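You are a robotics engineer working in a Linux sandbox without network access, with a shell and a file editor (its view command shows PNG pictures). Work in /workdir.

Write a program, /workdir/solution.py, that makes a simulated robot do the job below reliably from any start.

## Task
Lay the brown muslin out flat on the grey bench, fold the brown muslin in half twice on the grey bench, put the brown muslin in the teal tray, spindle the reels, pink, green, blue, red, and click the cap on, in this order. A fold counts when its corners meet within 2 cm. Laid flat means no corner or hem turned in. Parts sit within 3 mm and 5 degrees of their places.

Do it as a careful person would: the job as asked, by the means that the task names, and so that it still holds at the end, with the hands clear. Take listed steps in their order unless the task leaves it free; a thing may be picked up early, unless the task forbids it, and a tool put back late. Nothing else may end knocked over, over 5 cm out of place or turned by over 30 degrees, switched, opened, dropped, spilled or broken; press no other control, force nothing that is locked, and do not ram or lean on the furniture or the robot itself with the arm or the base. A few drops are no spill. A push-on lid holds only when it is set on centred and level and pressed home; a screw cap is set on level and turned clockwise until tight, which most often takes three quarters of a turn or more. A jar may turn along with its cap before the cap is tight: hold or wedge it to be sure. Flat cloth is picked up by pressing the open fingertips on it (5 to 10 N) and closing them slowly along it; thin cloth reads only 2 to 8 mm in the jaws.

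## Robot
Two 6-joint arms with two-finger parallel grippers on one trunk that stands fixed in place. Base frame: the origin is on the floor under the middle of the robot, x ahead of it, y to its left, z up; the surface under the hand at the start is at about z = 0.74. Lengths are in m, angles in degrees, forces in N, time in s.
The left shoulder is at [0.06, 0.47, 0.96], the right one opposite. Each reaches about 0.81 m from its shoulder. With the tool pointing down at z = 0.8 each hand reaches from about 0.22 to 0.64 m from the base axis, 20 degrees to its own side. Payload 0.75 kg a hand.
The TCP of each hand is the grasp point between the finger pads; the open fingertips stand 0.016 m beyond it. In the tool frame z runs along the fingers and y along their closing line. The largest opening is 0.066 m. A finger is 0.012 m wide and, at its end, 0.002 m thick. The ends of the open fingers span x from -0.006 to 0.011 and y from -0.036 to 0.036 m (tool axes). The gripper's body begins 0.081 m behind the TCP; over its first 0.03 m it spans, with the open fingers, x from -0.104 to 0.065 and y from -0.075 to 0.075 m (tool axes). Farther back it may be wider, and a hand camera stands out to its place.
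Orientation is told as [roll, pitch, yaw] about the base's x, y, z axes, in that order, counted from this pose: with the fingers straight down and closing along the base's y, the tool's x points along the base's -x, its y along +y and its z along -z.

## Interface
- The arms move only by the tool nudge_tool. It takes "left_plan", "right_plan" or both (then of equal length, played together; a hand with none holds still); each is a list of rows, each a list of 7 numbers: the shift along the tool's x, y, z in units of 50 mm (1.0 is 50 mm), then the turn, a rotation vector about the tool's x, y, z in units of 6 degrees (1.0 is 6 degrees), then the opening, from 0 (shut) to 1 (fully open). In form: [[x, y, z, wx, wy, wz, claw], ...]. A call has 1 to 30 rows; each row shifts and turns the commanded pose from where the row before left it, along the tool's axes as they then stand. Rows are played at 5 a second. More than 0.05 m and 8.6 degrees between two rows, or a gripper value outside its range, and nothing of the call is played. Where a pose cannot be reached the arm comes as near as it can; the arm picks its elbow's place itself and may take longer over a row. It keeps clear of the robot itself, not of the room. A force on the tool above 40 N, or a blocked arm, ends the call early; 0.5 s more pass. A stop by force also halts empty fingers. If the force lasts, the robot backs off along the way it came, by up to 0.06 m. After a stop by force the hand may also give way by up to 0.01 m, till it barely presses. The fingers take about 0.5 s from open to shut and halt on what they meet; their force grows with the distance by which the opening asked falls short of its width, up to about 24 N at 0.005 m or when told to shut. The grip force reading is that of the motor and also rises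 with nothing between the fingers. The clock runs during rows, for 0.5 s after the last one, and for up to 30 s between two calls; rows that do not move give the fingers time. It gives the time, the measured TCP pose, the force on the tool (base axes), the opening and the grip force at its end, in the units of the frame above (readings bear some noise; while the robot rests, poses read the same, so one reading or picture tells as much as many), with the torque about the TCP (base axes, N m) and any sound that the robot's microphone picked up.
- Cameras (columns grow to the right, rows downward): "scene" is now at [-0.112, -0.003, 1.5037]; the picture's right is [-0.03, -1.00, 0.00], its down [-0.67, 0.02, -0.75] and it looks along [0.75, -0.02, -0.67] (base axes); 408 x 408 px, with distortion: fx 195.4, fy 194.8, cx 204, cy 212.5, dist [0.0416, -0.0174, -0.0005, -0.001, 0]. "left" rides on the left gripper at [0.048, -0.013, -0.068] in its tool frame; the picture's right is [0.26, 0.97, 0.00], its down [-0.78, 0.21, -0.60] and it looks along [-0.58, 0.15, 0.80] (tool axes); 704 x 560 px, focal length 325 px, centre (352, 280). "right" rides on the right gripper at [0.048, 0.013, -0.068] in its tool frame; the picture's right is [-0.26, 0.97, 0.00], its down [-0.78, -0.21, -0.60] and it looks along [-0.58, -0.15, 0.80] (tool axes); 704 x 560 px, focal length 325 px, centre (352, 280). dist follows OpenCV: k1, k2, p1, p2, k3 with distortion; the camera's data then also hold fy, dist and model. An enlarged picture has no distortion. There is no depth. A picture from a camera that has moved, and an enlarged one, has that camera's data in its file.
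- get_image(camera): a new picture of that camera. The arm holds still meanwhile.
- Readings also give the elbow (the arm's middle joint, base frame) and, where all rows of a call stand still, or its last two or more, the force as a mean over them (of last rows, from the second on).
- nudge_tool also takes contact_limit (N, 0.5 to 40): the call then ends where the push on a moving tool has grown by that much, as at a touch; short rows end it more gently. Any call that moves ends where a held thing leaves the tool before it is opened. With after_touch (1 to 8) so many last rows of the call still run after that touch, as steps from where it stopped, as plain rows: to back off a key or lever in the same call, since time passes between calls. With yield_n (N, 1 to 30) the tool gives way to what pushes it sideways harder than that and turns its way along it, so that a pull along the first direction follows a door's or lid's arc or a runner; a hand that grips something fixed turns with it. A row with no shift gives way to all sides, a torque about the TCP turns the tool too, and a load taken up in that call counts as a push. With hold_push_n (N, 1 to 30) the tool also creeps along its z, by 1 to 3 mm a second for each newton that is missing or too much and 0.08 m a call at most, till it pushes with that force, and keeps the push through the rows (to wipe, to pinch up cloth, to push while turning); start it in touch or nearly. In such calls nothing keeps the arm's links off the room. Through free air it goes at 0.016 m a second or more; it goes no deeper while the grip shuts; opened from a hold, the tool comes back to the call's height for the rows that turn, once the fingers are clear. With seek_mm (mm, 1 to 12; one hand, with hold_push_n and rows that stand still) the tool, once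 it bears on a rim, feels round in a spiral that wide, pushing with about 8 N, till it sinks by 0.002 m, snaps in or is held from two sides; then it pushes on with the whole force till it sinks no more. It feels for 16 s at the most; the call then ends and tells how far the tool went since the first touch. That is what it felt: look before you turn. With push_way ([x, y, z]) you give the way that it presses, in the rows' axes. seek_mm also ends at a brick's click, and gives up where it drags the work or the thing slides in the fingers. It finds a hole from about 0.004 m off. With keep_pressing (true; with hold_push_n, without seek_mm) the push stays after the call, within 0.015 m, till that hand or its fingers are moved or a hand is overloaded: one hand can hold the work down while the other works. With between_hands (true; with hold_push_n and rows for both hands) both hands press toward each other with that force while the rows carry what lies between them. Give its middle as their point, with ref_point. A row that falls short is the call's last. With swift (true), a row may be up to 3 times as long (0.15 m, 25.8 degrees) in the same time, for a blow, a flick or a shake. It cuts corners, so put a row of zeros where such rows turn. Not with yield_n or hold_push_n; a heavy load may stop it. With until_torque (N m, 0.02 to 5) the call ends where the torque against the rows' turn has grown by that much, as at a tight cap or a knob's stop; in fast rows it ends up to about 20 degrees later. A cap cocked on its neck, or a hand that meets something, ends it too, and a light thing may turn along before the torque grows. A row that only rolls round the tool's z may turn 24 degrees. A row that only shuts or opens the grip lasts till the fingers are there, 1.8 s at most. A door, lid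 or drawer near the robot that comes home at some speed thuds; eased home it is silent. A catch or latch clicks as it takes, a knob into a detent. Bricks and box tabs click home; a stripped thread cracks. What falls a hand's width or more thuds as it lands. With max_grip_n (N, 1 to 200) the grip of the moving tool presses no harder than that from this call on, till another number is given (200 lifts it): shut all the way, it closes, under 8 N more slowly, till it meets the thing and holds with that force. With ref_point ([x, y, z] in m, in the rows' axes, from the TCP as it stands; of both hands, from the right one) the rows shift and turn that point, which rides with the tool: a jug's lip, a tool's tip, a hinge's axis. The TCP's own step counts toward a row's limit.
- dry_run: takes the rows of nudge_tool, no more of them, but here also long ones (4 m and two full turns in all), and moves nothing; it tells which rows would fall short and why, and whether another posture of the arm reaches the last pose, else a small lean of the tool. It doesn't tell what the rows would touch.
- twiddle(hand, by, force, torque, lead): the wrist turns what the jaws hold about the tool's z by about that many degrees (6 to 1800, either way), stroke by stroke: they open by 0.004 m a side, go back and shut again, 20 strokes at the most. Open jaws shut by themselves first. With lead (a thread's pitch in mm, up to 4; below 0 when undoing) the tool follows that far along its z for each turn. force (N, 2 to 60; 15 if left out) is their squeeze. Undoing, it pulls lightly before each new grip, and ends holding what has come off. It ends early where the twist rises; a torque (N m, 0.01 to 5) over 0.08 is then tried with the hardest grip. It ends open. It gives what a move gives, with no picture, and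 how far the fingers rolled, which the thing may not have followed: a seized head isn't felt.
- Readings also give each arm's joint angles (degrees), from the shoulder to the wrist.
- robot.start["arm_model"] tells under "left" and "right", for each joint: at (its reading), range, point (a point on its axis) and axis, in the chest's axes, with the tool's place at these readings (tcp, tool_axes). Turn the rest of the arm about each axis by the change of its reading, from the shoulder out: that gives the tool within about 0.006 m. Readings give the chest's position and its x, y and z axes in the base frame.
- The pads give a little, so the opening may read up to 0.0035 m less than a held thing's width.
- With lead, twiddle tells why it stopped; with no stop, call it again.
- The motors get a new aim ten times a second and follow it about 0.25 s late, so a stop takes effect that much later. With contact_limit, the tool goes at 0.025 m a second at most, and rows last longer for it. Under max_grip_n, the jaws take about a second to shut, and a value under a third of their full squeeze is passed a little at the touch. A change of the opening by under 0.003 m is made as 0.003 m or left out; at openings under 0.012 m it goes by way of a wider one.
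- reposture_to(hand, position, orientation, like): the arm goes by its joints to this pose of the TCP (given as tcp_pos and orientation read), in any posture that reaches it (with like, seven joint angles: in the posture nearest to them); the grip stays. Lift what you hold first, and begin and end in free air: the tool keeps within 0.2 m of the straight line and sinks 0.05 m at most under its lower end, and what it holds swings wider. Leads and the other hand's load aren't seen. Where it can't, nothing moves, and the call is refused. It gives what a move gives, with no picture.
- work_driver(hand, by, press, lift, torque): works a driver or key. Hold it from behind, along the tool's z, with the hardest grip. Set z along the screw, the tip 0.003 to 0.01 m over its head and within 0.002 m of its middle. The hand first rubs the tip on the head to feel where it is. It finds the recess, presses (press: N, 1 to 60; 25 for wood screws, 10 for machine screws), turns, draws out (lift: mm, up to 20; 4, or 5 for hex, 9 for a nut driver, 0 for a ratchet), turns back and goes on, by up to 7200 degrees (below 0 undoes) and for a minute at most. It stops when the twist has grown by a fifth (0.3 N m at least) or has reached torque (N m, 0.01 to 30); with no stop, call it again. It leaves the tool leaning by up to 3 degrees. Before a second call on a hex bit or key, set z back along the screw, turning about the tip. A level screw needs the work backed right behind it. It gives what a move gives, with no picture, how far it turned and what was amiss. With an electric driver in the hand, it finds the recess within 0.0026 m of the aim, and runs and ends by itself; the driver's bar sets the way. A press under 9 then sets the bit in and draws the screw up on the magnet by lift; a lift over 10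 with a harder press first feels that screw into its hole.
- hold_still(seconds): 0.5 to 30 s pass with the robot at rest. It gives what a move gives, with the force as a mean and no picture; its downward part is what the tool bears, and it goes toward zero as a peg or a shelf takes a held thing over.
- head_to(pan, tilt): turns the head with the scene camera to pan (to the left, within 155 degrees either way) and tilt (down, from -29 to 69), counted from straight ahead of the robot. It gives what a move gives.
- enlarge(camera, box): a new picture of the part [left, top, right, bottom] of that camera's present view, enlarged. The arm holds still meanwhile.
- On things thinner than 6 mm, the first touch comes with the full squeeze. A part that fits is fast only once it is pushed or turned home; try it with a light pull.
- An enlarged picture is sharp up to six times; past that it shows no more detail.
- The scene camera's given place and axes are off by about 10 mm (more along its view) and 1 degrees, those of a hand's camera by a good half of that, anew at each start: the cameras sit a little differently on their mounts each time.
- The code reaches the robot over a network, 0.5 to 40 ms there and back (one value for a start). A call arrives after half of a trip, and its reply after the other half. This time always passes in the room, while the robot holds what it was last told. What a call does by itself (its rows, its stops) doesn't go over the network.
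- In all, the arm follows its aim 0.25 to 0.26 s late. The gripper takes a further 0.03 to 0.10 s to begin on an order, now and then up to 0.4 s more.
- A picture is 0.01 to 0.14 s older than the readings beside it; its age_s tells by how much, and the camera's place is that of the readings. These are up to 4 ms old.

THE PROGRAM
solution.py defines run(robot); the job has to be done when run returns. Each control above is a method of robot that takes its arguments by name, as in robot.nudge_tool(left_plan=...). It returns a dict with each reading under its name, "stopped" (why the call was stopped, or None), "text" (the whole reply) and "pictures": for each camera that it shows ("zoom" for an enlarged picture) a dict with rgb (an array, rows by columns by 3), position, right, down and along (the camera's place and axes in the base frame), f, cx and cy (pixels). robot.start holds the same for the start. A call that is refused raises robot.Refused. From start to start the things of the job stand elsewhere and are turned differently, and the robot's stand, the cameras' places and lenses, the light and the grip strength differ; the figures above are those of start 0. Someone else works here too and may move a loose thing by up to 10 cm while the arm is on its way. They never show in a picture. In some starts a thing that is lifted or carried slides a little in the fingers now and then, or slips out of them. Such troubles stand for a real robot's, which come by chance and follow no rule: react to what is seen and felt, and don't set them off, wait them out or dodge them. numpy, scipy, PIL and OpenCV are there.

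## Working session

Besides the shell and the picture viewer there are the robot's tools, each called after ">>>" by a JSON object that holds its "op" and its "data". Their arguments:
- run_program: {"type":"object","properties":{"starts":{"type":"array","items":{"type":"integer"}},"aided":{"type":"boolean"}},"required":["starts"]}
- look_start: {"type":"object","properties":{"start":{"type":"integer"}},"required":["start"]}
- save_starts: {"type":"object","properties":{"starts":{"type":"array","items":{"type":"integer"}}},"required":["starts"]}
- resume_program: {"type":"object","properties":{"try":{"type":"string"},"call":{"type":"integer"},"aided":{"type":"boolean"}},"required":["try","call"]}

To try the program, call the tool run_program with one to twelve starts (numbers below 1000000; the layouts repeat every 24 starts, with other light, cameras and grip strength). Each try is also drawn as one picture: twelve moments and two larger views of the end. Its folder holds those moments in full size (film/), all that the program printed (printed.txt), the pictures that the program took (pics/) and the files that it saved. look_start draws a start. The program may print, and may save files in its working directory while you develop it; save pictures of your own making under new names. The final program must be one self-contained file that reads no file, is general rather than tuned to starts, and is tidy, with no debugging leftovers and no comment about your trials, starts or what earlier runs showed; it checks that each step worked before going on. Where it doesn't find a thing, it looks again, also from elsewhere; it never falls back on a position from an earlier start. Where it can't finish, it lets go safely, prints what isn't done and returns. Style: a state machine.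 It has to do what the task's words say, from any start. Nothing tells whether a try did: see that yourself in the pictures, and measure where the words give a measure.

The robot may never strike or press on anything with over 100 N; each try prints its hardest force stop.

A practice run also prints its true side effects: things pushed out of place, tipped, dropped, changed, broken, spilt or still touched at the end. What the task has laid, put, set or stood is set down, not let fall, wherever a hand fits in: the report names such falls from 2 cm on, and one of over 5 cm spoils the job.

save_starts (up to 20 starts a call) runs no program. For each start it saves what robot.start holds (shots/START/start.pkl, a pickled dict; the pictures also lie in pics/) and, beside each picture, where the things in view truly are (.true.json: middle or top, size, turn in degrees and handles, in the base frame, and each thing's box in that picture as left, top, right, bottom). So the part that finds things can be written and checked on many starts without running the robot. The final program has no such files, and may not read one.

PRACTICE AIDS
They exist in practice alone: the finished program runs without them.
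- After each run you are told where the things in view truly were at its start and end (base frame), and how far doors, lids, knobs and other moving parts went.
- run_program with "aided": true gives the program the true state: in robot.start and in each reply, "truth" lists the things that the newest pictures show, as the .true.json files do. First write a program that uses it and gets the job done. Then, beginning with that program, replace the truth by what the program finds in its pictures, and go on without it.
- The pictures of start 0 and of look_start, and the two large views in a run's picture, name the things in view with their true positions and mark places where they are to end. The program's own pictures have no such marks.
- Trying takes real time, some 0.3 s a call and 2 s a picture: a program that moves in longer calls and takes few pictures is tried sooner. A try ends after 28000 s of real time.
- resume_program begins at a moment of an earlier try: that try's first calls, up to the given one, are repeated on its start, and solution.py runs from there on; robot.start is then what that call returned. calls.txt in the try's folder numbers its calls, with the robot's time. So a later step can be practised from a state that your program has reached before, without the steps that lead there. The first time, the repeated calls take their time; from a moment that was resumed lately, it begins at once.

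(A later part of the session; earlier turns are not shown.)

```bash
cd /workdir && cat src/c_vision.py
```

```text
# ---------------------------------------------------------------- seeing

# Hue range (degrees), saturation range and least brightness, relative to the grey of the bench.
COLOURS = {"pink": (-28, -1, 0.17, 0.45, 0.55), "red": (-4, 14, 0.46, 0.85, 0.3), "green": (72, 125, 0.15, 0.6, 0.3),
           "blue": (204, 232, 0.19, 0.6, 0.3), "teal": (165, 203, 0.13, 0.75, 0.15), "brown": (19, 42, 0.27, 0.85, 0.1),
           "board": (-60, 24, 0.035, 0.17, 0.5)}


def sample(image, uv):
    """Bilinear values of the image at the pixels."""
    uv = np.asarray(uv, np.float32)
    flat = uv.reshape(len(uv), -1, 2)
    values = cv2.remap(image, flat[..., 0], flat[..., 1], cv2.INTER_LINEAR, borderMode=cv2.BORDER_REPLICATE)
    return values.reshape(uv.shape[:-1] + image.shape[2:])


def bench_grey(view):
    """The colour that the grey bench has in this picture."""
    grid = np.stack(np.meshgrid(np.arange(0.3, 0.9, 0.01), np.arange(-0.6, 0.5, 0.01)), -1).reshape(-1, 2)
    points = at_height(grid, BENCH_Z)
    colours = sample(view.rgb, view.project(points[view.sees(points)])[:, None])[:, 0].astype(float)
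    low, high = np.percentile(colours.min(1), [55, 90])
    return np.median(colours[(colours.min(1) >= low) & (colours.min(1) <= high)], 0)


def hsv_of(rgb, grey):
    return cv2.cvtColor(cv2.GaussianBlur(rgb.astype(np.float32), (0, 0), 0.7) / np.float32(grey), cv2.COLOR_RGB2HSV)


def colour_mask(hsv, name):
    low, high, pale, rich, dark = COLOURS[name]
    return (((hsv[..., 0] - low) % 360 <= high - low) & (hsv[..., 1] >= pale) & (hsv[..., 1] <= rich)
            & (hsv[..., 2] >= dark)).astype(np.uint8)


def disc(radius):
    return cv2.getStructuringElement(cv2.MORPH_ELLIPSE, (2 * radius + 1,) * 2)


def opened(mask, radius):
    return cv2.morphologyEx(mask, cv2.MORPH_OPEN, disc(radius))


def closed(mask, radius):
    return cv2.morphologyEx(mask, cv2.MORPH_CLOSE, disc(radius))


def blobs(mask, least=1):
    """The connected parts of a mask as (mask, area, centre), largest first."""
    count, labels, stats, centres = cv2.connectedComponentsWithStats(mask)
    order = sorted(range(1, count), key=lambda k: -stats[k, cv2.CC_STAT_AREA])[:12]
    return [((labels == k).astype(np.uint8), stats[k, cv2.CC_STAT_AREA], centres[k])
            for k in order if stats[k, cv2.CC_STAT_AREA] >= least]


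def outline(mask):
    return max(cv2.findContours(mask, cv2.RETR_EXTERNAL, cv2.CHAIN_APPROX_NONE)[0], key=len)[:, 0]


def filled(mask, contour):
    return cv2.fillPoly(np.zeros_like(mask), [np.round(contour).astype(np.int32)], 1)


def find_edges(view, points, tangents, reach, hidden=None, image=None, falling=None):
    """Look across the projected model edges for the nearest strong step in colour.

    Where falling is set, only a step down toward the tangent's right (seen from above) counts.
    Gives the pixels found, the unit normals there, and which of the points found one."""
    image = np.log(view.rgb.astype(np.float32) + 15) if image is None else image[..., None]
    uv = view.project(points)
    along = unit(view.project(points + 0.001 * tangents) - uv)
    normal = perp(along)
    steps = np.arange(-reach - 1, reach + 1.01, 0.5)
    line = uv[:, None] + steps[None, :, None] * normal[:, None]
    profile = sum(sample(image, line + k * along[:, None]) for k in range(-2, 3)) / 5
    profile = (profile[:, :-2] + 2 * profile[:, 1:-1] + profile[:, 2:]) / 4
    change = profile[:, 2:] - profile[:, :-2]
    strength = np.linalg.norm(change, axis=-1)
    steps = steps[2:-2]
    peaks = np.zeros_like(strength, bool)
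    peaks[:, 1:-1] = (strength[:, 1:-1] >= strength[:, :-2]) & (strength[:, 1:-1] > strength[:, 2:])
    if falling is not None:
        peaks &= (change.sum(-1) < 0) | ~falling[:, None]
    best = np.clip(np.argmax(peaks * np.sqrt(strength) * np.exp(-0.7 * (steps / reach) ** 2), 1), 1, len(steps) - 2)
    before, peak, after = (strength[np.arange(len(uv)), best + k] for k in (-1, 0, 1))
    shift = steps[best] + 0.5 * np.clip((before - after) / np.minimum(2 * (before - 2 * peak + after), -1e-9), -1, 1)
    pixels = uv + shift[:, None] * normal
    found = view.sees(points, 4) & (peak > 0.035) & peaks.any(1)
    if hidden is not None:
        found &= sample(hidden, pixels[:, None] + [[-3], [0], [3]] * normal[:, None]).max(1) == 0
    return pixels, normal, found


def faces(view, points, tangents):
    """Whether the camera stands on the outer side of these edges, which run anticlockwise."""
    return np.sum((points - view.place)[:, :2] * perp(tangents[:, :2]), 1) > 0


def tealness(view):
    levels = np.log(view.rgb.astype(np.float32) + 15)
    return 2 * (levels[..., 1] + levels[..., 2]) - 4 * levels[..., 0]


def polygon_edges(corners, z, count, inset=0.012):
    """Points along the sides of a level polygon, and the sides' directions there."""
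    points, tangents = [], []
    for a, b in zip(corners, np.roll(corners, -1, 0)):
        way = unit(b - a)
        points.append(np.linspace(a + inset * way, b - inset * way, count))
        tangents.append(np.tile(way, (count, 1)))
    return at_height(np.concatenate(points), z), at_height(np.concatenate(tangents), 0.0)


def circle_edges(centre, normal, radius, count):
    angles = np.linspace(0, 2 * np.pi, count, endpoint=False)
    spokes = at_height(np.stack([np.cos(angles), np.sin(angles)], -1), 0.0) @ turn_onto(UP, normal).T
    return centre + radius * spokes, np.cross(normal, spokes)


class Chart:
    """A level grid laid over a part of the bench: columns run along x, rows along y."""

    def __init__(self, low, high, cell):
        self.low, self.cell = np.asarray(low, float), cell
        self.shape = tuple(np.ceil((np.asarray(high) - self.low) / cell).astype(int)[::-1] + 1)

    def to_bench(self, cells):
        return self.low + np.asarray(cells, float) * self.cell

    def to_cells(self, xy):
        return (np.asarray(xy, float)[..., :2] - self.low) / self.cell

    def points(self, z):
        return at_height(self.to_bench(np.stack(np.meshgrid(*map(np.arange, self.shape[::-1])), -1)), z)

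    def draw(self, view, image, z):
        """The image of that view as seen from straight above, true at the height z."""
        points = self.points(z)
        top = sample(image, view.project(points))
        top[~view.sees(points, 0)] = 0
        return top


def best_rectangle(chart, score, size, yaws, allowed=True):
    """Middle and yaw of the rectangle of that size that gathers the most score inside and the least around it."""
    best, half = (-np.inf, None), int(np.ceil((norm(size) / 2 + 0.03) / chart.cell))
    for yaw in yaws:
        inside, around = (cv2.fillPoly(np.zeros((2 * half + 1,) * 2, np.float32), [np.round(
            rectangle((half, half), (size + grow) / chart.cell, yaw)).astype(np.int32)], 1) for grow in (0, 0.03))
        fit = np.where(allowed, cv2.filter2D(np.float32(score), -1, 2 * inside - around, borderType=0), -np.inf)
        if fit.max() > best[0]:
            best = fit.max(), np.r_[chart.to_bench(np.unravel_index(fit.argmax(), fit.shape)[::-1]), yaw]
    return best[1]


def guess_tray(view):
    """Middle and yaw of the tray, roughly."""
    chart = Chart((0.15, -0.2), (0.9, 0.8), 0.004)
    hsv = chart.draw(view, hsv_of(view.rgb, bench_grey(view)), BENCH_Z + TRAY_HEIGHT)
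    teal = colour_mask(hsv, "teal")
    if teal.sum() * chart.cell ** 2 < 0.15 * TRAY_SIZE ** 2:
        raise Trouble("the tray is not in sight")
    grey = (hsv[..., 2] > 0.6) & (hsv[..., 1] < 0.1)
    return best_rectangle(chart, teal - 1.0 * grey, np.full(2, TRAY_SIZE), np.arange(-45, 45, 2.0))


def tray_edges(tray):
    return polygon_edges(rectangle(tray[:2], np.full(2, TRAY_SIZE), tray[2]), BENCH_Z + TRAY_HEIGHT, 10, 0.025)


def find_reel_hole(view, hsv, name, near=None, within=None):
    """The pixel of the hole in the top of the reel of that colour, or None."""
    for mask, area, centre in blobs(closed(opened(colour_mask(hsv, name), 1), 1), 30):
        spot = view.on_level(centre, BOARD_Z + REEL_HEIGHT) if near is None else near
        if view.ray(centre)[2] > -0.1 and near is None:
            continue
        radius = REEL_RADIUS[name] * view.focal[0] / view.depth(spot)
        if not 0.3 < area / (np.pi * radius ** 2) < 2.6 or (near is None and not on_bench(spot)):
            continue
        if near is not None and norm(view.project(near) - centre) > within * radius / REEL_RADIUS[name]:
            continue
        body = cv2.erode(filled(mask, outline(mask)), disc(1))
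        face = np.percentile(hsv[..., 2][mask > 0], 70)
        for hole, size, middle in blobs(body & (hsv[..., 2] < 0.55 * face), 3):
            ring = (cv2.dilate(hole, disc(max(3, int(radius / 5)))) > 0) & (cv2.dilate(hole, disc(2)) == 0)
            if 0.005 < size / (np.pi * radius ** 2) < 0.1 and np.mean(hsv[..., 2][ring] > 0.75 * face) > 0.9:
                rows, columns = np.nonzero(cv2.dilate(hole, disc(2)))
                weight = np.clip(0.85 - hsv[rows, columns, 2] / face, 0, 0.35)
                return np.array([columns @ weight, rows @ weight]) / weight.sum()
    return None


def on_bench(point):
    """Whether a point lies on the part of the bench where the things of the job can be."""
    return 0.18 < point[0] < 0.85 and -0.65 < point[1] < 0.65


def guess_spindle(view, board):
    """Where the spindle stands, roughly: its foot is the dark disc on the board."""
    chart = Chart(board[:2] - 0.22, board[:2] + 0.22, 0.002)
    hsv = chart.draw(view, hsv_of(view.rgb, bench_grey(view)), BOARD_Z + 0.008)
    on_board = filled(np.zeros(chart.shape, np.uint8), chart.to_cells(rectangle(board[:2], BOARD_SIZE, board[2])))
    dark = ((hsv[..., 2] < 0.5) & (hsv[..., 1] < 0.25)).astype(np.float32) * on_board
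    foot = disc(round(SPINDLE_FOOT_RADIUS / chart.cell)).astype(np.float32)
    fit = cv2.filter2D(dark, -1, foot / foot.sum(), borderType=0)
    if fit.max() < 0.3:
        raise Trouble("the spindle is not in sight")
    return chart.to_bench(np.unravel_index(fit.argmax(), fit.shape)[::-1])


class Sheet:
    """The outline of the muslin on the bench, as one picture shows it."""

    STEP = 0.002

    def __init__(self, view, front, near):
        self.view, self.chart = view, Chart((front - 0.002, -0.45), (0.95, 0.7), 0.0015)
        self.hsv = self.chart.draw(view, hsv_of(view.rgb, bench_grey(view)), BENCH_Z + 0.002)
        parts = blobs(closed(opened(colour_mask(self.hsv, "brown"), 1), 2), 0.004 / self.chart.cell ** 2)
        parts = [part for part in parts if np.median(self.hsv[..., 1][part[0] > 0]) < 0.64]
        if not parts:
            raise Trouble("the muslin is not in sight")
        mask = min(parts, key=lambda part: norm(self.chart.to_bench(part[2]) - near[:2]) / np.sqrt(part[1]))[0]
        self.mask = filled(mask, outline(mask))
        self.area = self.mask.sum() * self.chart.cell ** 2
        self.middle = self.chart.to_bench(np.argwhere(self.mask).mean(0)[::-1])
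        self.depth = cv2.distanceTransform(self.mask, cv2.DIST_L2, 5) * self.chart.cell
        edge = self.chart.to_bench(outline(self.mask)[::-1])
        edge = sum(np.roll(edge, k, 0) for k in (-1, 0, 1)) / 3
        run = np.r_[0, np.cumsum(np.linalg.norm(np.diff(edge, axis=0), axis=1))]
        self.edge = np.stack([np.interp(np.arange(0, run[-1], self.STEP), run, edge[:, k]) for k in (0, 1)], -1)

    def inside(self, points):
        """How far inside the outline the points lie; 0 outside."""
        return sample(self.depth, self.chart.to_cells(points).reshape(-1, 1, 2)).reshape(np.shape(points)[:-1])

    def arc(self, first, last):
        return self.edge[np.arange(first, first + (last - first) % len(self.edge) + 1) % len(self.edge)]

    def tips(self, span=0.04):
        """The points where the outline juts out, each with its angle and with how crooked its two sides are."""
        count = round(span / self.STEP)
        ahead, behind = (unit(np.roll(self.edge, k, 0) - self.edge) for k in (-count, count))
        angles = np.degrees(np.arctan2(np.sum(perp(ahead) * behind, 1), np.sum(ahead * behind, 1))) % 360
        tips = []
        for i in np.nonzero((angles < 135) & (angles <= np.min([np.roll(angles, k) for k in range(-10, 11)], 0)))[0]:
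            sides = (self.arc(i, i + count), self.arc(i - count, i))
            tips.append({"index": i, "point": self.edge[i], "angle": angles[i], "inward": unit(ahead[i] + behind[i]),
                         "crooked": max(np.abs((side - side[0]) @ perp(unit(side[-1] - side[0]))).max() for side in sides)})
        return tips

    def pinch_spot(self, target, yaw, opening, margin=0.005):
        """The spot nearest to the target where both open fingertips stand on the cloth, or None."""
        spots = target + np.stack(np.meshgrid(*[np.arange(-0.08, 0.08, 0.002)] * 2), -1).reshape(-1, 2)
        pads = [a * FINGERTIP_HALF_WIDTH * toward(yaw) + b * (opening / 2 + 0.001) * perp(toward(yaw))
                for a in (1, -1) for b in (1, 0, -1)]
        spots = spots[np.min([self.inside(spots + pad) for pad in pads], 0) >= margin]
        return spots[np.argmin(np.linalg.norm(spots - target, axis=1))] if len(spots) else None
```

```bash
cd /workdir && cat src/d_calibration.py src/e_handling.py
```

```text
# ---------------------------------------------------------------- finding the true poses of arms and cameras

def finger_edges(opening, count):
    """Points on the outline of both fingers in the tool frame, and the outline's directions there."""
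    points, tangents = [], []
    for side in (1, -1):
        for (a, b), (first, last) in zip(FINGER_EDGES, ((0.12, 0.7), (0.3, 0.7), (0.15, 1.0))):
            line = a + np.linspace(first, last, count)[:, None] * (b - a) + [0, opening / 2, 0]
            points.append(line * [1, side, 1])
            tangents.append(np.tile(unit(b - a) * [1, side, 1], (count, 1)))
    return np.concatenate(points), np.concatenate(tangents)


class Survey:
    """Fits the errors of both arms and all cameras to pictures of the reels, the board and the bench's edges."""

    def __init__(self, rig):
        self.rig = rig
        self.shots = []
        self.fingers = {}
        self.holes = {}
        self.board = None       # x, y, yaw
        self.tray = None        # x, y, yaw
        self.bench = None       # front and right edge as distances from the origin, and yaw

    def add(self, camera, view):
        shot = {"camera": camera, "view": view, "hidden": None, "holes": {}}
        if camera != "scene":
            shot["pose"] = read_pose(self.rig.reading, camera)
            shot["joints"] = self.rig.arms[camera].joints(*shot["pose"])[:2]
        hsv = hsv_of(view.rgb, bench_grey(view))
        for name in REEL_RADIUS:
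            pixel = find_reel_hole(view, hsv, name, self.holes.get(name), 0.09)
            if pixel is not None:
                shot["holes"][name] = pixel
                self.holes.setdefault(name, view.on_level(pixel, BOARD_Z + REEL_HEIGHT))
        self.shots.append(shot)

    def measure_fingers(self, hand):
        """The fingers are what stays dark in all pictures of a hand; their outline shows how the camera sits."""
        arm, shots = self.rig.arms[hand], [s for s in self.shots if s["camera"] == hand]
        rgb = np.max([s["view"].rgb for s in shots], 0)
        grey = rgb.mean(2)
        dark = opened((grey < 0.5 * np.percentile(grey, 75)).astype(np.uint8), 1)
        for shot in shots:
            shot["hidden"] = cv2.dilate(dark, disc(3))
        view = shots[0]["view"].moved(*arm.mount)
        view.rgb = rgb
        points, tangents = finger_edges(self.rig.opening(hand), 8)
        tips = []
        for side, (mask, _, _) in zip((-1, 1), sorted(blobs(dark)[:2], key=lambda blob: blob[2][0])):
            edge = outline(mask)
            tips.append(edge[np.argmin(edge @ [1.2 * side, 1.0])])
        corners = (FINGER_EDGES[1, 0] + [0, self.rig.opening(hand) / 2, 0]) * [[1, -1, 1], [1, 1, 1]]
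        spread = arm.ERROR_SPREAD[11:]

        def mounted(x):
            return view.moved(*arm.camera_mount(np.r_[np.zeros(11), x]))

        x = least_squares(lambda x: np.r_[(mounted(x).project(corners) - tips).ravel(), x / spread],
                          np.zeros(6), x_scale=spread).x
        for reach in (8, 4, 2):
            pixels, normals, found = find_edges(mounted(x), points, tangents, reach)
            x = least_squares(lambda x: np.r_[np.sum((mounted(x).project(points) - pixels) * normals, 1)[found] / 0.4,
                                              x / spread], x, x_scale=spread, loss="soft_l1").x
        arm.errors[11:] = x
        self.fingers[hand] = view, points[found], pixels[found], normals[found]

    def guess_board(self, view):
        chart = Chart((0.15, -0.75), (0.95, 0.85), 0.004)
        hsv = chart.draw(view, hsv_of(view.rgb, bench_grey(view)), BOARD_Z)
        score = (colour_mask(hsv, "board") & (hsv[..., 2] < 0.9)) - 1.5 * ((hsv[..., 2] > 0.88) & (hsv[..., 1] < 0.1))
        middle = np.mean([p[:2] for p in self.holes.values()], 0)
        near = np.linalg.norm(chart.points(0.0)[..., :2] - middle, axis=-1) < 0.2
        return best_rectangle(chart, score, BOARD_SIZE, np.arange(-90, 90, 3.0), near)

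    @staticmethod
    def board_edges(board):
        return polygon_edges(rectangle(board[:2], BOARD_SIZE, board[2]), BOARD_Z, 16)

    @staticmethod
    def bench_edges(bench):
        ahead = toward(bench[2])
        front = bench[0] * ahead + np.linspace(-0.6, 0.6, 49)[:, None] * perp(ahead)
        right = bench[1] * perp(ahead) + np.linspace(0.33, 0.9, 16)[:, None] * ahead
        ways = np.r_[np.tile(perp(ahead), (len(front), 1)), np.tile(ahead, (len(right), 1))]
        return at_height(np.r_[front, right], BENCH_Z), at_height(ways, 0.0)

    def guess_bench(self):
        """The bench ends where its grey ends in the hands' pictures."""
        chart = Chart((0.1, -0.95), (0.9, 0.6), 0.003)
        grey, seen = np.zeros(chart.shape), np.zeros(chart.shape)
        for shot in self.shots:
            if shot["camera"] != "scene":
                view = shot["view"]
                hsv = hsv_of(view.rgb, bench_grey(view))
                shows = chart.draw(view, 1 - shot["hidden"], BENCH_Z)
                grey += shows * chart.draw(view, ((hsv[..., 1] < 0.13) & (hsv[..., 2] > 0.6)).astype(np.uint8), BENCH_Z)
                seen += shows
        points = chart.points(0.0)[..., :2][seen > 0]
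        vote = (grey / np.maximum(seen, 1) - 0.5)[seen > 0]

        def best_edge(way):
            order = np.argsort(-points @ way)
            total = np.where(points[order] @ way < self.board[:2] @ way - 0.08, np.cumsum(vote[order]), -np.inf)
            return total.max(), points[order[total.argmax()]] @ way

        yaw = max(np.arange(-20, 20.1, 0.5), key=lambda yaw: best_edge(toward(yaw))[0])
        front = best_edge(toward(yaw))[1]
        points, vote = (a[points @ toward(yaw) > front] for a in (points, vote))
        self.bench = np.array([front, best_edge(perp(toward(yaw)))[1], yaw])

    def cameras(self, errors):
        """Places and axes of all shots' cameras, given the errors of the arms and of the scene camera."""
        places, axes = np.zeros((len(self.shots), 3)), np.zeros((len(self.shots), 3, 3))
        for camera, (index, place, pose, points, ways) in self.groups.items():
            if camera == "scene":
                places[index], axes[index] = place + errors[camera][:3], turn(errors[camera][3:]) @ pose
                continue
            arm = self.rig.arms[camera]
            offset, mount = arm.camera_mount(errors[camera])
            rotation, shift = arm.error_motion(points, ways, errors[camera])
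            places[index] = (rotation @ (place + pose @ offset)[..., None])[..., 0] + shift
            axes[index] = rotation @ pose @ mount
        return places, axes

    def group_shots(self):
        self.groups = {}
        for camera in HANDS + ("scene",):
            index = [i for i, s in enumerate(self.shots) if s["camera"] == camera]
            shots = [self.shots[i] for i in index]
            if camera == "scene":
                self.groups[camera] = (index, np.array([s["view"].place for s in shots]),
                                       np.array([s["view"].axes for s in shots]), None, None)
            else:
                self.groups[camera] = (index, *(np.array([s[key][k] for s in shots])
                                                for key in ("pose", "joints") for k in (0, 1)))

    def landmarks(self, holes, board, tray, bench):
        return np.concatenate([holes, self.board_edges(board)[0], tray_edges(tray)[0], self.bench_edges(bench)[0]])

    def sightings(self, shot, reaches):
        """Landmark numbers, pixels and measuring directions in one shot; edges are sought within their reaches."""
        names, view = list(self.holes), shot["view"]
        rows = [([names.index(name)], [uv], [1.5 * way])
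                for (name, uv), way in itertools.product(shot["holes"].items(), np.eye(2))]
        first = len(names)
        for thing, (points, tangents) in (("board", self.board_edges(self.board)), ("tray", tray_edges(self.tray)),
                                          ("bench", self.bench_edges(self.bench))):
            if thing in reaches:
                outside = faces(view, points, tangents)
                uv, across, found = find_edges(
                    view, points, tangents, reaches[thing], shot["hidden"], tealness(view) if thing == "tray" else None,
                    {"board": outside, "tray": ~outside, "bench": None}[thing])
                if thing == "tray":
                    found &= ~outside
                if thing == "bench" and shot["camera"] == "scene":
                    found &= np.abs(tangents[:, 0]) > 0.5
                rows.append((first + np.nonzero(found)[0], uv[found], across[found]))
            first += len(points)
        return [np.concatenate([row[k] for row in rows] or [np.zeros((0,) + (2,) * (k > 0))]) for k in range(3)]

    def adjust(self, scale, reaches):
        """One round of the fit, tolerant of misses beyond scale (pixels); tells each camera's share of close ones."""
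        names, rig = list(self.holes), self.rig
        seen = [self.sightings(shot, reaches) for shot in self.shots]
        index = np.repeat(np.arange(len(seen)), [len(s[0]) for s in seen])
        mark, pixel, normal = (np.concatenate(part) for part in zip(*seen))
        focal, centre = (np.array([getattr(s["view"], key) for s in self.shots])[index] for key in ("focal", "centre"))
        parts = [rig.arms["left"].errors, rig.arms["right"].errors, rig.scene_error,
                 np.ravel([self.holes[n] for n in names]), self.board, self.tray, self.bench]
        cuts = np.cumsum([len(p) for p in parts])[:-1]
        start = np.concatenate(parts)
        spread = np.r_[Arm.ERROR_SPREAD, Arm.ERROR_SPREAD, [0.012] * 3, np.radians([1.2] * 3),
                       [0.1, 0.1, 0.003] * len(names), [0.1, 0.1, 20] * 3]
        prior = np.where(np.arange(len(start)) < cuts[2], 0.0, start)
        prior[cuts[2] + 2:cuts[3]:3] = BOARD_Z + REEL_HEIGHT - 0.002

        def residuals(x):
            left, right, scene, holes, *outlines = np.split(x, cuts)
            errors = {"left": left, "right": right, "scene": scene}
            places, axes = self.cameras(errors)
            marks = self.landmarks(holes.reshape(-1, 3), *outlines)
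            local = np.einsum("ni,nij->nj", marks[mark.astype(int)] - places[index], axes[index])
            misses = [np.sum((local[:, :2] / local[:, 2:] * focal + centre - pixel) * normal, 1) / scale]
            for hand, (view, points, uv, across) in self.fingers.items():
                mounted = view.moved(*rig.arms[hand].camera_mount(errors[hand]))
                misses.append(np.sum((mounted.project(points) - uv) * across, 1) / 0.5)
            misses = np.concatenate(misses)
            return np.r_[np.sign(misses) * np.sqrt(np.log1p(misses ** 2)), (x - prior) / spread]

        fit = least_squares(residuals, start, x_scale=spread, max_nfev=12)
        left, right, rig.scene_error, holes, self.board, self.tray, self.bench = np.split(fit.x, cuts)
        rig.arms["left"].errors, rig.arms["right"].errors = left, right
        self.holes = dict(zip(names, holes.reshape(-1, 3)))
        for shot, place, axes in zip(self.shots, *self.cameras({"left": left, "right": right, "scene": rig.scene_error})):
            shot["view"] = shot["view"].moved(place, axes)
        close = np.abs(fit.fun[:len(index)]) < 1.2
        cameras = np.array([s["camera"] for s in self.shots])[index]
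        return {camera: float(close[cameras == camera].sum() / max((cameras == camera).sum(), 100))
                for camera in self.groups}

    def solve(self):
        """Fit everything, from coarse to fine; tells for each camera what share of its measurements agree."""
        for hand in HANDS:
            self.measure_fingers(hand)
        self.group_shots()
        self.board, self.tray, self.bench = np.zeros((3, 3))
        self.adjust(6.0, {})
        self.board, self.tray = self.guess_board(self.shots[0]["view"]), guess_tray(self.shots[0]["view"])
        self.adjust(4.0, {"tray": 45})
        self.adjust(1.5, {"tray": 20, "board": 10})
        self.adjust(0.8, {"tray": 8, "board": 5})
        self.guess_bench()
        self.adjust(0.6, {"tray": 4, "board": 3, "bench": 6})
        return self.adjust(0.4, {"tray": 3, "board": 2, "bench": 2})


# ---------------------------------------------------------------- handling cloth and tray

PARKED = {"left": (np.array([0.31, 0.50, 1.04]), pointing(0)), "right": (np.array([0.36, -0.42, 1.02]), pointing(0))}
PINCH_PRESS = 7.0
PINCH_OPENING = 0.032


def tip_clearance(axes):
    """How far the middle of a leaning fingertip stands above its lowest corner."""
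    return FINGERTIP_HALF_WIDTH * abs(axes[2, 0])


def reachable_pose(rig, hand, tip, axes):
    """The pose with the fingertips at tip, leaned from these axes as far as the arm needs."""
    leaned = rig.arms[hand].leaned_to_reach(np.asarray(tip, float), axes)
    if leaned is None:
        raise Trouble(f"the {hand} hand cannot reach {np.round(tip, 2)}")
    return tip_pose(tip, leaned)


def travel(rig, goals, height, **options):
    """Go up to that height, across, and down to the goals."""
    routes = {}
    for hand, (place, axes) in goals.items():
        here, now = rig.pose(hand)
        routes[hand] = [reachable_pose(rig, hand, at_height(p + a @ FINGERTIP, max(height, (p + a @ FINGERTIP)[2])), a)
                        for p, a in ((here, now), (place, axes))] + [(place, axes)]
    return rig.follow(routes, **options)


def park(rig, hands=HANDS):
    away = [h for h in hands if norm(rig.pose(h)[0] - PARKED[h][0]) > 0.03]
    if away:
        travel(rig, {h: PARKED[h] for h in away}, 0.93)


def bench_pose(spot, axes, rise=0.0):
    return tip_pose(at_height(spot, BENCH_Z + 0.002 + rise + tip_clearance(axes)), axes)


def pushing_down(rig, hand, force):
    return {"hold_push_n": force, "push_way": [float(x) for x in -rig.pose(hand)[1][2]]}


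def press_on_bench(rig, hand, pose, force):
    rig.follow({hand: [pose, rig.arms[hand].pressing_pose(*pose, -0.7 * force * UP)]}, step=0.008, pressing=True)
    rig.set_jaws({hand: rig.jaws[hand]}, rows=3, **pushing_down(rig, hand, force))


def holds_cloth(rig, hand):
    return rig.opening(hand) > 0.0005


def pinch(rig, hand, spot, axes, opening):
    """Press the open fingertips on the cloth, shut them slowly and lift a little; tells whether they hold it."""
    rig.move({hand: bench_pose(spot, axes, 0.015)}, within=0.002, opening={hand: opening})
    press_on_bench(rig, hand, bench_pose(spot, axes), PINCH_PRESS)
    log('  pressed', f3(spot, 4), st(rig, hand))
    if rig.set_jaws({hand: 0.0}, rows=8, **pushing_down(rig, hand, PINCH_PRESS)):
        rig.set_jaws({hand: 0.0})
    log('  shut', st(rig, hand))
    rig.follow({hand: [bench_pose(spot, axes), bench_pose(spot, axes, 0.02)]}, step=0.012)
    log('  lifted', st(rig, hand))
    return holds_cloth(rig, hand)


def carry(rig, routes, step=0.03):
    """Take the cloth through waypoints (tip, axes), the hands leaning as far as their arms need."""
    poses = {}
    for hand, route in routes.items():
        poses[hand] = [reachable_pose(rig, hand, tip, axes) for tip, axes in route]
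    stopped = rig.follow(poses, step=step)
    if stopped or not all(holds_cloth(rig, hand) for hand in routes):
        raise Trouble("the muslin slipped out of the fingers")


def glide(rig, goals, step=0.03):
    """Carry the cloth straight to each hand's (tip, axes)."""
    shares = np.linspace(0, 1, 2 + int(max(norm(tip - rig.tip(h)) for h, (tip, _) in goals.items()) / 0.07))[1:]
    routes = {}
    for hand, (tip, axes) in goals.items():
        here, now = rig.tip(hand), rig.pose(hand)[1]
        last = reachable_pose(rig, hand, tip, axes)[1]
        routes[hand] = [(here + t * (tip - here), now @ turn(t * rotvec_of(now.T @ last))) for t in shares]
    carry(rig, routes, step)


def stretch(rig, most):
    """Move the hands apart until the cloth between them is taut; tells how far apart they are."""
    while True:
        apart = rig.tip("left") - rig.tip("right")
        if norm(apart) > most:
            return norm(apart)
        carry(rig, {h: [(rig.tip(h) + SIDE[h] * 0.01 * unit(apart), rig.pose(h)[1])] for h in HANDS})
        gain = norm(rig.tip("left") - rig.tip("right")) - norm(apart)
        log('   stretch', f3(norm(apart) + gain), f3(gain), f3(rig.force('left'), 1), f3(rig.force('right'), 1))
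        if gain < 0.008:
            return norm(apart) + gain


def lay_route(end, way, length, axes):
    """Waypoints that lay a hanging cloth of that length out behind a hand going that way to its end."""
    shape = ((1.08, 1.04), (1.0, 0.92), (0.8, 0.7), (0.6, 0.52), (0.4, 0.34), (0.22, 0.17), (0.09, 0.07), (0.0, 0.05))
    return [(at_height(end - back * length * way, BENCH_Z + up * length), axes) for back, up in shape]


def slide_tray(rig, tray, goals):
    """Take the tray by its left wall and slide it through the goals (x, y, yaw)."""
    def grip(pose, z):
        outward = perp(toward(pose[2]))
        return tip_pose(at_height(pose[:2] + outward * (TRAY_SIZE / 2 - 0.003), z), pointing(pose[2]))

    low = BENCH_Z + 0.013
    travel(rig, {"left": grip(tray, low + 0.04)}, 0.88, opening={"left": 0.036})
    rig.move({"left": grip(tray, low + 0.035)}, within=0.002)
    rig.move({"left": grip(tray, low)}, step=0.015)
    rig.set_jaws({"left": 0.0}, rows=2)
    log('  tray gripped', st(rig, 'left'))
    rig.follow({"left": [grip(goal, low) for goal in goals]}, step=0.015)
    rig.move({"left": grip(goals[-1], low)}, step=0.015)
    log('  tray slid', st(rig, 'left'))
    rig.set_jaws({"left": 0.025})
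    rig.move({"left": grip(goals[-1], low + 0.06)})
```

```bash
cd /workdir && cat src/g_muslin.py dev/job0.py dev/fold.body dev/t5.body dev/run0.py dev/debug.py build.py m
```

```text
# ---------------------------------------------------------------- the muslin

class Muslin:
    """Spreading, folding and carrying the muslin on the free part of the bench."""

    def __init__(self, rig, front, right, posts):
        self.rig, self.front, self.right, self.posts = rig, front, right, posts
        self.near = np.array([front + 0.2, right + 0.15])

    def see(self):
        zone = at_height(rectangle((self.front + 0.2, self.right + 0.19), (0.44, 0.56), 0.0), BENCH_Z)
        sheet = Sheet(self.rig.scene_view(zone), self.front, self.near)
        self.near = sheet.middle
        return sheet

    def plan_pinch(self, hand, sheet, target, closing=None, opening=PINCH_OPENING):
        """The best (cost, spot, axes) for pinching the cloth by the target, closing along that heading if it can."""
        arm, best = self.rig.arms[hand], None
        for yaw in arm.heading_to(target) + np.arange(-90, 91, 15):
            spot = sheet.pinch_spot(target, yaw, opening)
            if spot is None:
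                continue
            cost = 100 * norm(spot - target) + abs(yaw - arm.heading_to(target)) / 150
            cost += 0 if closing is None else abs(wrap(yaw + 90 - closing, 180)) / 30
            axes = None if best and cost >= best[0] else arm.level_grip(at_height(spot, BENCH_Z), yaw)
            if axes is not None and clearance(hand, bench_pose(spot, axes), opening, self.posts) > 0.006:
                cost += (lean_of(axes) / 25) ** 2
                best = min(best or (np.inf,), (cost, spot, axes), key=lambda plan: plan[0])
        return best

    def take(self, hand, plan, opening=PINCH_OPENING):
        _, spot, axes = plan
        travel(self.rig, {hand: bench_pose(spot, axes, 0.06)}, 0.9, opening={hand: opening})
        save(f'h{self.rig.ncall:03d}', self.rig.look(hand))
        if not pinch(self.rig, hand, spot, axes, opening):
            raise Trouble("the fingers did not catch the muslin")

    def let_go(self):
        """Lower whatever the hands hold to the bench, open them and park them."""
        rig = self.rig
        holding = [h for h in HANDS if rig.jaws[h] == 0 and holds_cloth(rig, h)]
        if holding:
            rig.follow({h: [reachable_pose(rig, h, at_height(rig.tip(h), BENCH_Z + 0.025), pointing(yaw_of(rig.pose(h)[1])))]
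                        for h in holding})
        rig.set_jaws({h: 0.04 for h in HANDS})
        park(rig)

    @staticmethod
    def corner_doubt(tip):
        """Near 0 for a tip that looks like a flat corner of the cloth."""
        return abs(tip["angle"] - 88) / 25 + tip["crooked"] / 0.004

    def lift_by_a_corner(self, sheet, hands=HANDS):
        plans = [(plan[0] / 3 + self.corner_doubt(tip) - 8 * norm(tip["point"] - sheet.middle), hand, plan)
                 for tip in sheet.tips() for hand in hands
                 for plan in [self.plan_pinch(hand, sheet, tip["point"], heading(tip["inward"]) + 90)] if plan]
        if not plans:
            raise Trouble("no part of the muslin is within reach")
        _, hand, plan = min(plans, key=lambda choice: choice[0])
        self.take(hand, plan)
        axes = pointing(self.rig.arms[hand].heading_to(sheet.middle))
        over = np.array([self.front + 0.16, self.right + 0.13])
        glide(self.rig, {hand: (at_height((self.rig.tip(hand)[:2] + sheet.middle) / 2, BENCH_Z + 0.2), axes)})
        glide(self.rig, {hand: (at_height(over, BENCH_Z + 0.48), axes)})
        return hand

    def open_crosswise(self, hand):
        """One hand holds the cloth by a corner. The other takes it beside the opposite one, and both lay it out."""
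        rig, other = self.rig, OTHER[hand]
        ends = {"right": ((0.07, 0.31), (0.22, 0.02)), "left": ((0.1, 0.05), (0.2, 0.42))}[hand]
        first, last = (np.array([self.front, self.right]) + end for end in ends)
        axes = pointing(rig.arms[hand].heading_to((first + last) / 2))
        route = [(at_height(first + t * (last - first), BENCH_Z + up), axes)
                 for t, up in ((0, 0.46), (0.15, 0.42), (0.4, 0.33), (0.65, 0.24), (0.85, 0.17), (1, 0.13))]
        glide(rig, {hand: route[0]})
        carry(rig, {hand: route[1:]}, step=0.022)
        sheet = self.see()
        save(f'k{rig.ncall:03d}', sheet.view)
        end = int(np.argmax(sheet.edge @ unit(first - last)))
        beside = [sheet.edge[(end + k * round(0.06 / sheet.STEP)) % len(sheet.edge)] for k in (1, -1)]
        plans = [plan for point in beside for plan in [self.plan_pinch(other, sheet, point)] if plan]
        if not plans:
            raise Trouble("the trailing end of the muslin is out of reach")
        self.take(other, min(plans, key=lambda plan: plan[0]))
        x, middle = self.front + 0.06, self.right + 0.2
        axes = {h: pointing(-SIDE[h] * 35) for h in HANDS}
        glide(rig, {h: (np.array([x, middle + SIDE[h] * 0.12, BENCH_Z + 0.32]), axes[h]) for h in HANDS})
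        apart = stretch(rig, 0.43)
        routes = {h: lay_route(np.array([self.front + 0.27, self.right + 0.02 + apart * (h == "left")]), toward(0), 0.25, axes[h])
                  for h in HANDS}
        glide(rig, {h: routes[h][0] for h in HANDS})
        carry(rig, {h: routes[h][1:] for h in HANDS}, step=0.022)
        self.let_go()

    def hems(self, sheet):
        """Pairs of tips that look like the two ends of one hem, the most likely first."""
        pairs = []
        for a, b in itertools.permutations(sheet.tips(), 2):
            arc, length = sheet.arc(a["index"], b["index"]), norm(b["point"] - a["point"])
            bow = np.abs((arc - a["point"]) @ perp(unit(b["point"] - a["point"]))).max()
            if 0.27 < length < 0.36 and bow < 0.04:
                pairs.append((abs(length - 0.33) / 0.02 + bow / 0.012 + self.corner_doubt(a) + self.corner_doubt(b), a, b))
        return sorted(pairs, key=lambda pair: pair[0])

    def plan_hem(self, sheet):
        choices = []
        for doubt, a, b in self.hems(sheet):
            tips = dict(zip(("right", "left"), sorted((a, b), key=lambda tip: tip["point"][1])))
            plans = {h: self.plan_pinch(h, sheet, tips[h]["point"], heading(tips[h]["inward"]) + 90) for h in HANDS}
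            log('  hem', f3(a['point']), f3(b['point']), f3(doubt, 1), [p and f3(p[0], 1) for p in plans.values()])
            if all(plans.values()):
                choices.append((doubt + sum(plan[0] for plan in plans.values()) / 6, tips, plans))
        return min(choices, key=lambda choice: choice[0])[1:] if choices else None

    def lay_by_hem(self, sheet, tips, plans):
        """Lift the cloth by the two ends of a hem and lay it out with the same side up."""
        rig = self.rig
        hem = tips["left"]["point"] - tips["right"]["point"]
        way = toward(0) if (sheet.middle - tips["right"]["point"]) @ perp(hem) > 0 else toward(180)
        for hand in HANDS:
            self.take(hand, plans[hand])
        inset = abs((plans["right"][1] - tips["right"]["point"]) @ perp(unit(hem)))
        x = self.front + 0.012 + (CLOTH_SIDE - inset if way[0] > 0 else inset)
        middle = self.right + CLOTH_SIDE / 2
        axes = {h: pointing(yaw_of(plans[h][2]) + 90 - heading(hem)) for h in HANDS}
        apart = norm(plans["left"][1] - plans["right"][1]) - 0.03
        centre = (plans["left"][1] + plans["right"][1]) / 2
        glide(rig, {h: (at_height(centre + SIDE[h] * apart / 2 * unit(hem) + 0.4 * (sheet.middle - centre), BENCH_Z + 0.15),
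                        plans[h][2]) for h in HANDS})
        glide(rig, {h: (np.array([self.front + 0.17, middle + SIDE[h] * apart / 2, BENCH_Z + 0.38]), axes[h]) for h in HANDS})
        apart = stretch(rig, 0.31)
        save(f'a{rig.ncall:03d}', rig.scene_view(np.array([[0.45, -0.15, 1.15], [0.45, 0.3, 1.15], [0.45, 0.1, 0.74]])))
        routes = {h: lay_route(np.array([x, middle + SIDE[h] * apart / 2]), way, CLOTH_SIDE - inset, axes[h]) for h in HANDS}
        glide(rig, {h: routes[h][0] for h in HANDS})
        carry(rig, {h: routes[h][1:] for h in HANDS}, step=0.022)
        save(f'b{rig.ncall:03d}', self.see().view)
        self.let_go()
SURVEY_VIEWS={'right':[('reels',-0.04,-0.04,0.2,10,0),('reels',0.03,-0.08,0.2,55,5),('reels',0.1,-0.02,0.2,100,0),('reels',-0.03,0.02,0.16,-10,0),
    ('reels',-0.07,0.13,0.2,-50,5),('reels',0.06,0.16,0.17,-70,5),('reels',0.0,0.25,0.2,-75,15),('tray',-0.08,-0.22,0.2,60,15),('reels',-0.05,0.08,0.27,0,20)],
  'left':[('tray',-0.1,0.15,0.2,-45,5),('tray',0.04,0.19,0.18,-100,5),('tray',-0.12,0.0,0.2,5,0),('tray',-0.1,-0.15,0.17,45,10),('tray',0.03,-0.2,0.17,75,0),
    ('reels',0.04,0.24,0.17,-100,0),('reels',-0.08,0.17,0.15,-55,5),('reels',-0.1,0.13,0.18,-10,0),('tray',-0.06,0.03,0.28,-30,25)]}
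class Job:
    def survey(self):
        rig=self.rig
        rig.call('head_to',pan=0,tilt=48)
        rig.move(PARKED,opening={h:FULL_OPENING for h in HANDS})
        rig.scene=View(rig.call('get_image',camera='scene')['pictures']['scene'])
        s=Survey(rig)
        s.add('scene',rig.scene_view(at_height([[0.25,-0.55],[0.25,0.55],[0.9,0]],BENCH_Z)))
        mid={'reels':np.mean(list(s.holes.values()),0),'tray':at_height(guess_tray(s.shots[0]['view']),BENCH_Z+TRAY_HEIGHT)}
        s.add('scene',rig.scene_view(mid['reels']+[0.04,0,0],0.2))
        s.add('scene',rig.scene_view(mid['tray'],0.2))
        for h in ('right','left'):
            for thing,dx,dy,dz,yaw,lean in SURVEY_VIEWS[h]:
                p=mid[thing]+[dx,dy,dz-0.015]; R=rig.arms[h].leaned_to_reach(p,pointing(yaw,lean))
                if R is None: log('unreachable',h,thing,dx,dy,p); continue
                rig.move({h:tip_pose(p,R)}); s.add(h,rig.look(h))
            rig.move({h:PARKED[h]})
        log(s.solve(),s.board,s.tray,s.bench)
        rig.scene=rig.scene.moved(rig.scene.place+rig.scene_error[:3],turn(rig.scene_error[3:])@rig.scene.axes)
        self.board,self.tray,self.bench,self.holes=s.board,s.tray,s.bench,s.holes
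        self.front=self.bench[0]; self.yr=self.board[1]+0.17
        self.spindle=guess_spindle(s.shots[1]['view'],s.board); log('spindle',self.spindle)
        posts=[(*self.spindle,0.008,0.862),(*self.spindle,0.042,0.762)]+[(*p[:2],REEL_RADIUS[n]+0.003,0.778) for n,p in s.holes.items()]
        self.m=Muslin(rig,self.front,self.yr,posts)
    def snap(self):
        sh=self.m.see(); name=f's{self.rig.ncall:03d}'; save(name,sh.view)
        m=TRUTH['brown muslin']; log(name,'corners',f3(tcorners(self)),'open',m['lies_open'],'top',m['top_z'],'area',f3(sh.area/CLOTH_SIDE**2,2)); return sh
    def first(self):
        sh=self.snap(); self.m.lift_by_a_corner(sh,['right'])
        t=self.tray.copy(); t[2]=wrap(t[2],90)
        slide_tray(self.rig,t,[np.array([self.front+0.14,t[1]+0.03,t[2]/2]),np.array([self.front+0.135,t[1]+0.08,0]),np.array([self.front+0.135,self.yr+0.67,0])])
        park(self.rig,['left'])
    def cross(self):
        self.m.open_crosswise('right')
    def hem(self):
        sh=self.snap(); p=self.m.plan_hem(sh)
        try:
            if p: self.m.lay_by_hem(sh,*p)
            else: self.m.open_crosswise(self.m.lift_by_a_corner(sh))
        except Trouble as e: log('TROUBLE',e); self.m.let_go()
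    hem2=hem
    def end(self): self.snap()
    def shot(self,tag):
        rig=self.rig
        save(f'{tag}',rig.scene_view(np.array([[0.3,-0.15,0.95],[0.3,0.3,0.95],[0.68,0.1,0.8],[0.28,0.1,0.74]])))
        log(tag,f3(tcorners(self)),[rig.opening(h) for h in HANDS],[f3(rig.tip(h)) for h in HANDS])
    def straddle(self,tag,h,corner,inward,yaw,d=0.016,w=0.046,F=5.0):
        rig=self.rig; spot=corner[:2]+d*inward
        R=rig.arms[h].level_grip(at_height(spot,BENCH_Z),yaw); P=bench_pose(spot,R); log(tag,h,f3(spot),yaw,round(lean_of(R)))
        travel(rig,{h:bench_pose(spot,R,0.03)},0.85,opening={h:w})
        rig.move({h:bench_pose(spot,R,0.012)},within=0.002)
        press_on_bench(rig,h,P,F); C=tcorners(self)
        def say(j):
            save(f'{tag}_{h}{j}',rig.look(h)); log('  ',st(rig,h),'grip',rig.reading[h+'_grip_force'],f3((tcorners(self)-C)*1000,0))
        say(0)
        rig.set_jaws({h:0.014},rows=3,**pushing_down(rig,h,F)); say(1)
        rig.set_jaws({h:0.0},**pushing_down(rig,h,F))
        rig.follow({h:[P,bench_pose(spot,R,0.025)]},step=0.012); say(2)
        return spot,R
    def grab(self,tag,h,where,inward,yaw,**k):
        for n in range(4):
            self.m.see()
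            G=self.straddle(f'{tag}{"abcd"[n]}',h,where(tcorners(self)),inward,yaw,**k)
            if holds_cloth(self.rig,h): return G
    def over(self,tag,G,idx,way,lift,near,short=0.036):
        rig=self.rig
        glide(rig,{h:(at_height(near[h],BENCH_Z+lift),G[h][1]) for h in HANDS},step=0.02)
        self.shot(tag+'_b'); C=tcorners(self)
        for h in HANDS: save(f'{tag}_b{h}',rig.look(h))
        across=unit(G['left'][0]-G['right'][0]); routes={}
        for h in HANDS:
            goal=idx[h](C)-short*way-SIDE[h]*0.009*across; a=rig.tip(h)[:2]; log('goal',h,f3(goal))
            routes[h]=[(at_height(a+t*(goal-a),BENCH_Z+u),pointing(yaw_of(G[h][1]))) for t,u in ((0.2,0.7*lift),(0.45,0.4*lift),(0.7,0.2*lift),(0.88,0.026),(1,0.02))]
        carry(rig,routes,step=0.018)
        self.shot(tag+'_d')
        for h in HANDS: save(f'{tag}_d{h}',rig.look(h))
        rig.set_jaws({h:0.04 for h in HANDS},rows=2)
        rig.follow({h:[reachable_pose(rig,h,rig.tip(h)+[0,0,0.05],rig.pose(h)[1])] for h in HANDS},step=0.015)
        for h in HANDS: save(f'{tag}_r{h}',rig.look(h))
        park(rig); self.snap()
    def fold1(self):
        G={'left':self.grab('f1','left',lambda C:C[3],toward(-45),-45,d=0.017,w=0.056),'right':self.grab('f1','right',lambda C:C[0],toward(45),45,d=0.017,w=0.056)}
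        self.over('f1',G,{'right':lambda C:C[1,:2],'left':lambda C:C[2,:2]},toward(0),0.2,{h:np.array([self.front-0.015,G[h][0][1]]) for h in HANDS})
    def fold2(self):
        sh=self.m.see(); tip=lambda w: sh.edge[np.argmax(sh.edge@toward(w))]
        a,b=tip(-135),tip(135)
        G={'left':self.grab('f2','left',lambda C:a,toward(45),-100,d=0.02,w=0.06),'right':self.grab('f2','right',lambda C:(C[0]+C[1])/2,toward(135),135,d=0.019,w=0.062)}
        self.over('f2',G,{'right':lambda C:(C[2]+C[3])[:2]/2,'left':lambda C:(C[2]+C[3])[:2]/2+b-tip(45)},toward(90),0.2,{h:np.array([G[h][0][0],self.yr-0.03]) for h in HANDS})
STEPS=['survey','first','cross','hem','hem2','end','fold1','fold2']
def run(robot):
    job=Job(); name=restore(job,robot)
    if name is None: job.rig=Rig(robot)
    for s in STEPS[STEPS.index(name)+1 if name else 0:]:
        try: getattr(job,s)()
        except Exception: log(traceback.format_exc()); return
        checkpoint(job,s)
import time, pickle, traceback, os
_LOG=[None]
def log(*a):
    if _LOG[0] is None: _LOG[0]=open('log.txt','a')
    print(*a,file=_LOG[0],flush=True)
def f3(v,n=3): return np.round(np.asarray(v,float),n).tolist()
TRUTH={}
_call=Rig.call
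def _logged(self,control,**k):
    r=_call(self,control,**k); self.ncall=getattr(self,'ncall',0)+1
    for t in r.get('truth') or []: TRUTH[t['name']]=t
    if r.get('stopped'): log('   STOP',self.ncall,r['stopped'][:150])
    return r
Rig.call=_logged
def st(rig,h): return f"[{rig.ncall} t{rig.reading['time_s']}] {h} tip{f3(rig.tip(h),4)} lean{angle_between(rig.pose(h)[1][:,2],-UP):.0f} F{f3(rig.force(h),1)} w{rig.opening(h)}"
import glob as _glob, copy as _copy
def checkpoint(job,name):
    rig=job.rig; robot=rig.robot; rig.robot=None; rig.reading.pop('pictures',None)
    f=open(f'ck_{rig.ncall:04d}_{name}.pkl','wb'); _P(f).dump((dict(job.__dict__),TRUTH)); f.close(); rig.robot=robot
    open('ck.txt','a').write(f"{rig.ncall} {name} {rig.reading['time_s']} {' '.join(map(str,list(rig.reading['left_tcp_pos'])+list(rig.reading['right_tcp_pos'])))}\n")
    log('== checkpoint',rig.ncall,name,rig.reading['time_s'])
class _P(pickle.Pickler):
    def persistent_id(self,o):
        return o.__name__ if isinstance(o,type) and globals().get(o.__name__) is o and o.__module__==Trouble.__module__ else None
    def reducer_override(self,o):
        t=type(o)
        if t.__module__==Trouble.__module__ and globals().get(t.__name__) is t and not isinstance(o,type):
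            import copyreg; return copyreg._reconstructor,(t,object,None),o.__dict__
        return NotImplemented
class _U(pickle.Unpickler):
    def persistent_load(self,n): return globals()[n]
def restore(job,robot):
    s=robot.start
    if s['time_s']<1: return None
    key=np.r_[s['time_s']*0.01,s['left_tcp_pos'],s['right_tcp_pos']]; c=[]
    for f in _glob.glob('/workdir/runs/*_start'+os.getcwd().split('start')[-1].split('_')[0]+'*/ck.txt'):
        for l in open(f):
            w=l.split(); c.append((round(norm(np.array(w[2:],float)*np.r_[0.01,np.ones(6)]-key),4),-int(f.split('/')[-2][:3]),f[:-6]+f'ck_{int(w[0]):04d}_{w[1]}.pkl',w[1]))
    d,_,f,name=min(c); log('restore',f,d)
    state,T=_U(open(f,'rb')).load(); job.__dict__.update(state); TRUTH.update(T); job.rig.robot=robot
    return name
def save(name,view):
    cv2.imwrite(name+'.png',view.rgb[...,::-1]); pickle.dump((view.__dict__,dict(TRUTH)),open(name+'.pkl','wb'))
def gauge(job,p):
    B=np.array(TRUTH['small project board']['centre']); p=np.asarray(p,float)
    return (p-B)@turn(UP*np.radians(wrap(job.board[2],180))).T+np.r_[job.board[:2],B[2]]
def tcorners(job): return gauge(job,TRUTH['brown muslin']['own_corners'])
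_play=Rig.play
def _checked(self,paths,**k):
    for h,p in paths.items():
        sp=[self.arms[h].spare(a,b) for a,b,_ in p]
        if min(sp)<-1: log('   REACH',h,f3(min(sp),1),f3(p[int(np.argmin(sp))][0]))
    return _play(self,paths,**k)
Rig.play=_checked
import glob,sys
parts=[f for f in sorted(glob.glob('/workdir/src/[a-y]_*.py'))]
code=''.join(open(f).read() for f in parts)
if len(sys.argv)>1:
    code+='\n\n'+open('/workdir/dev/debug.py').read()+'\n\n'+open(sys.argv[1]).read()
open('/workdir/solution.py','w').write(code)
open('/workdir/dev/lib.py','w').write(''.join(open(f).read() for f in parts))
#!/bin/bash
# usage: ./m cols height files...  -> view/a.png
python /workdir/dev/mont.py /workdir/view/a.png "$@"
```

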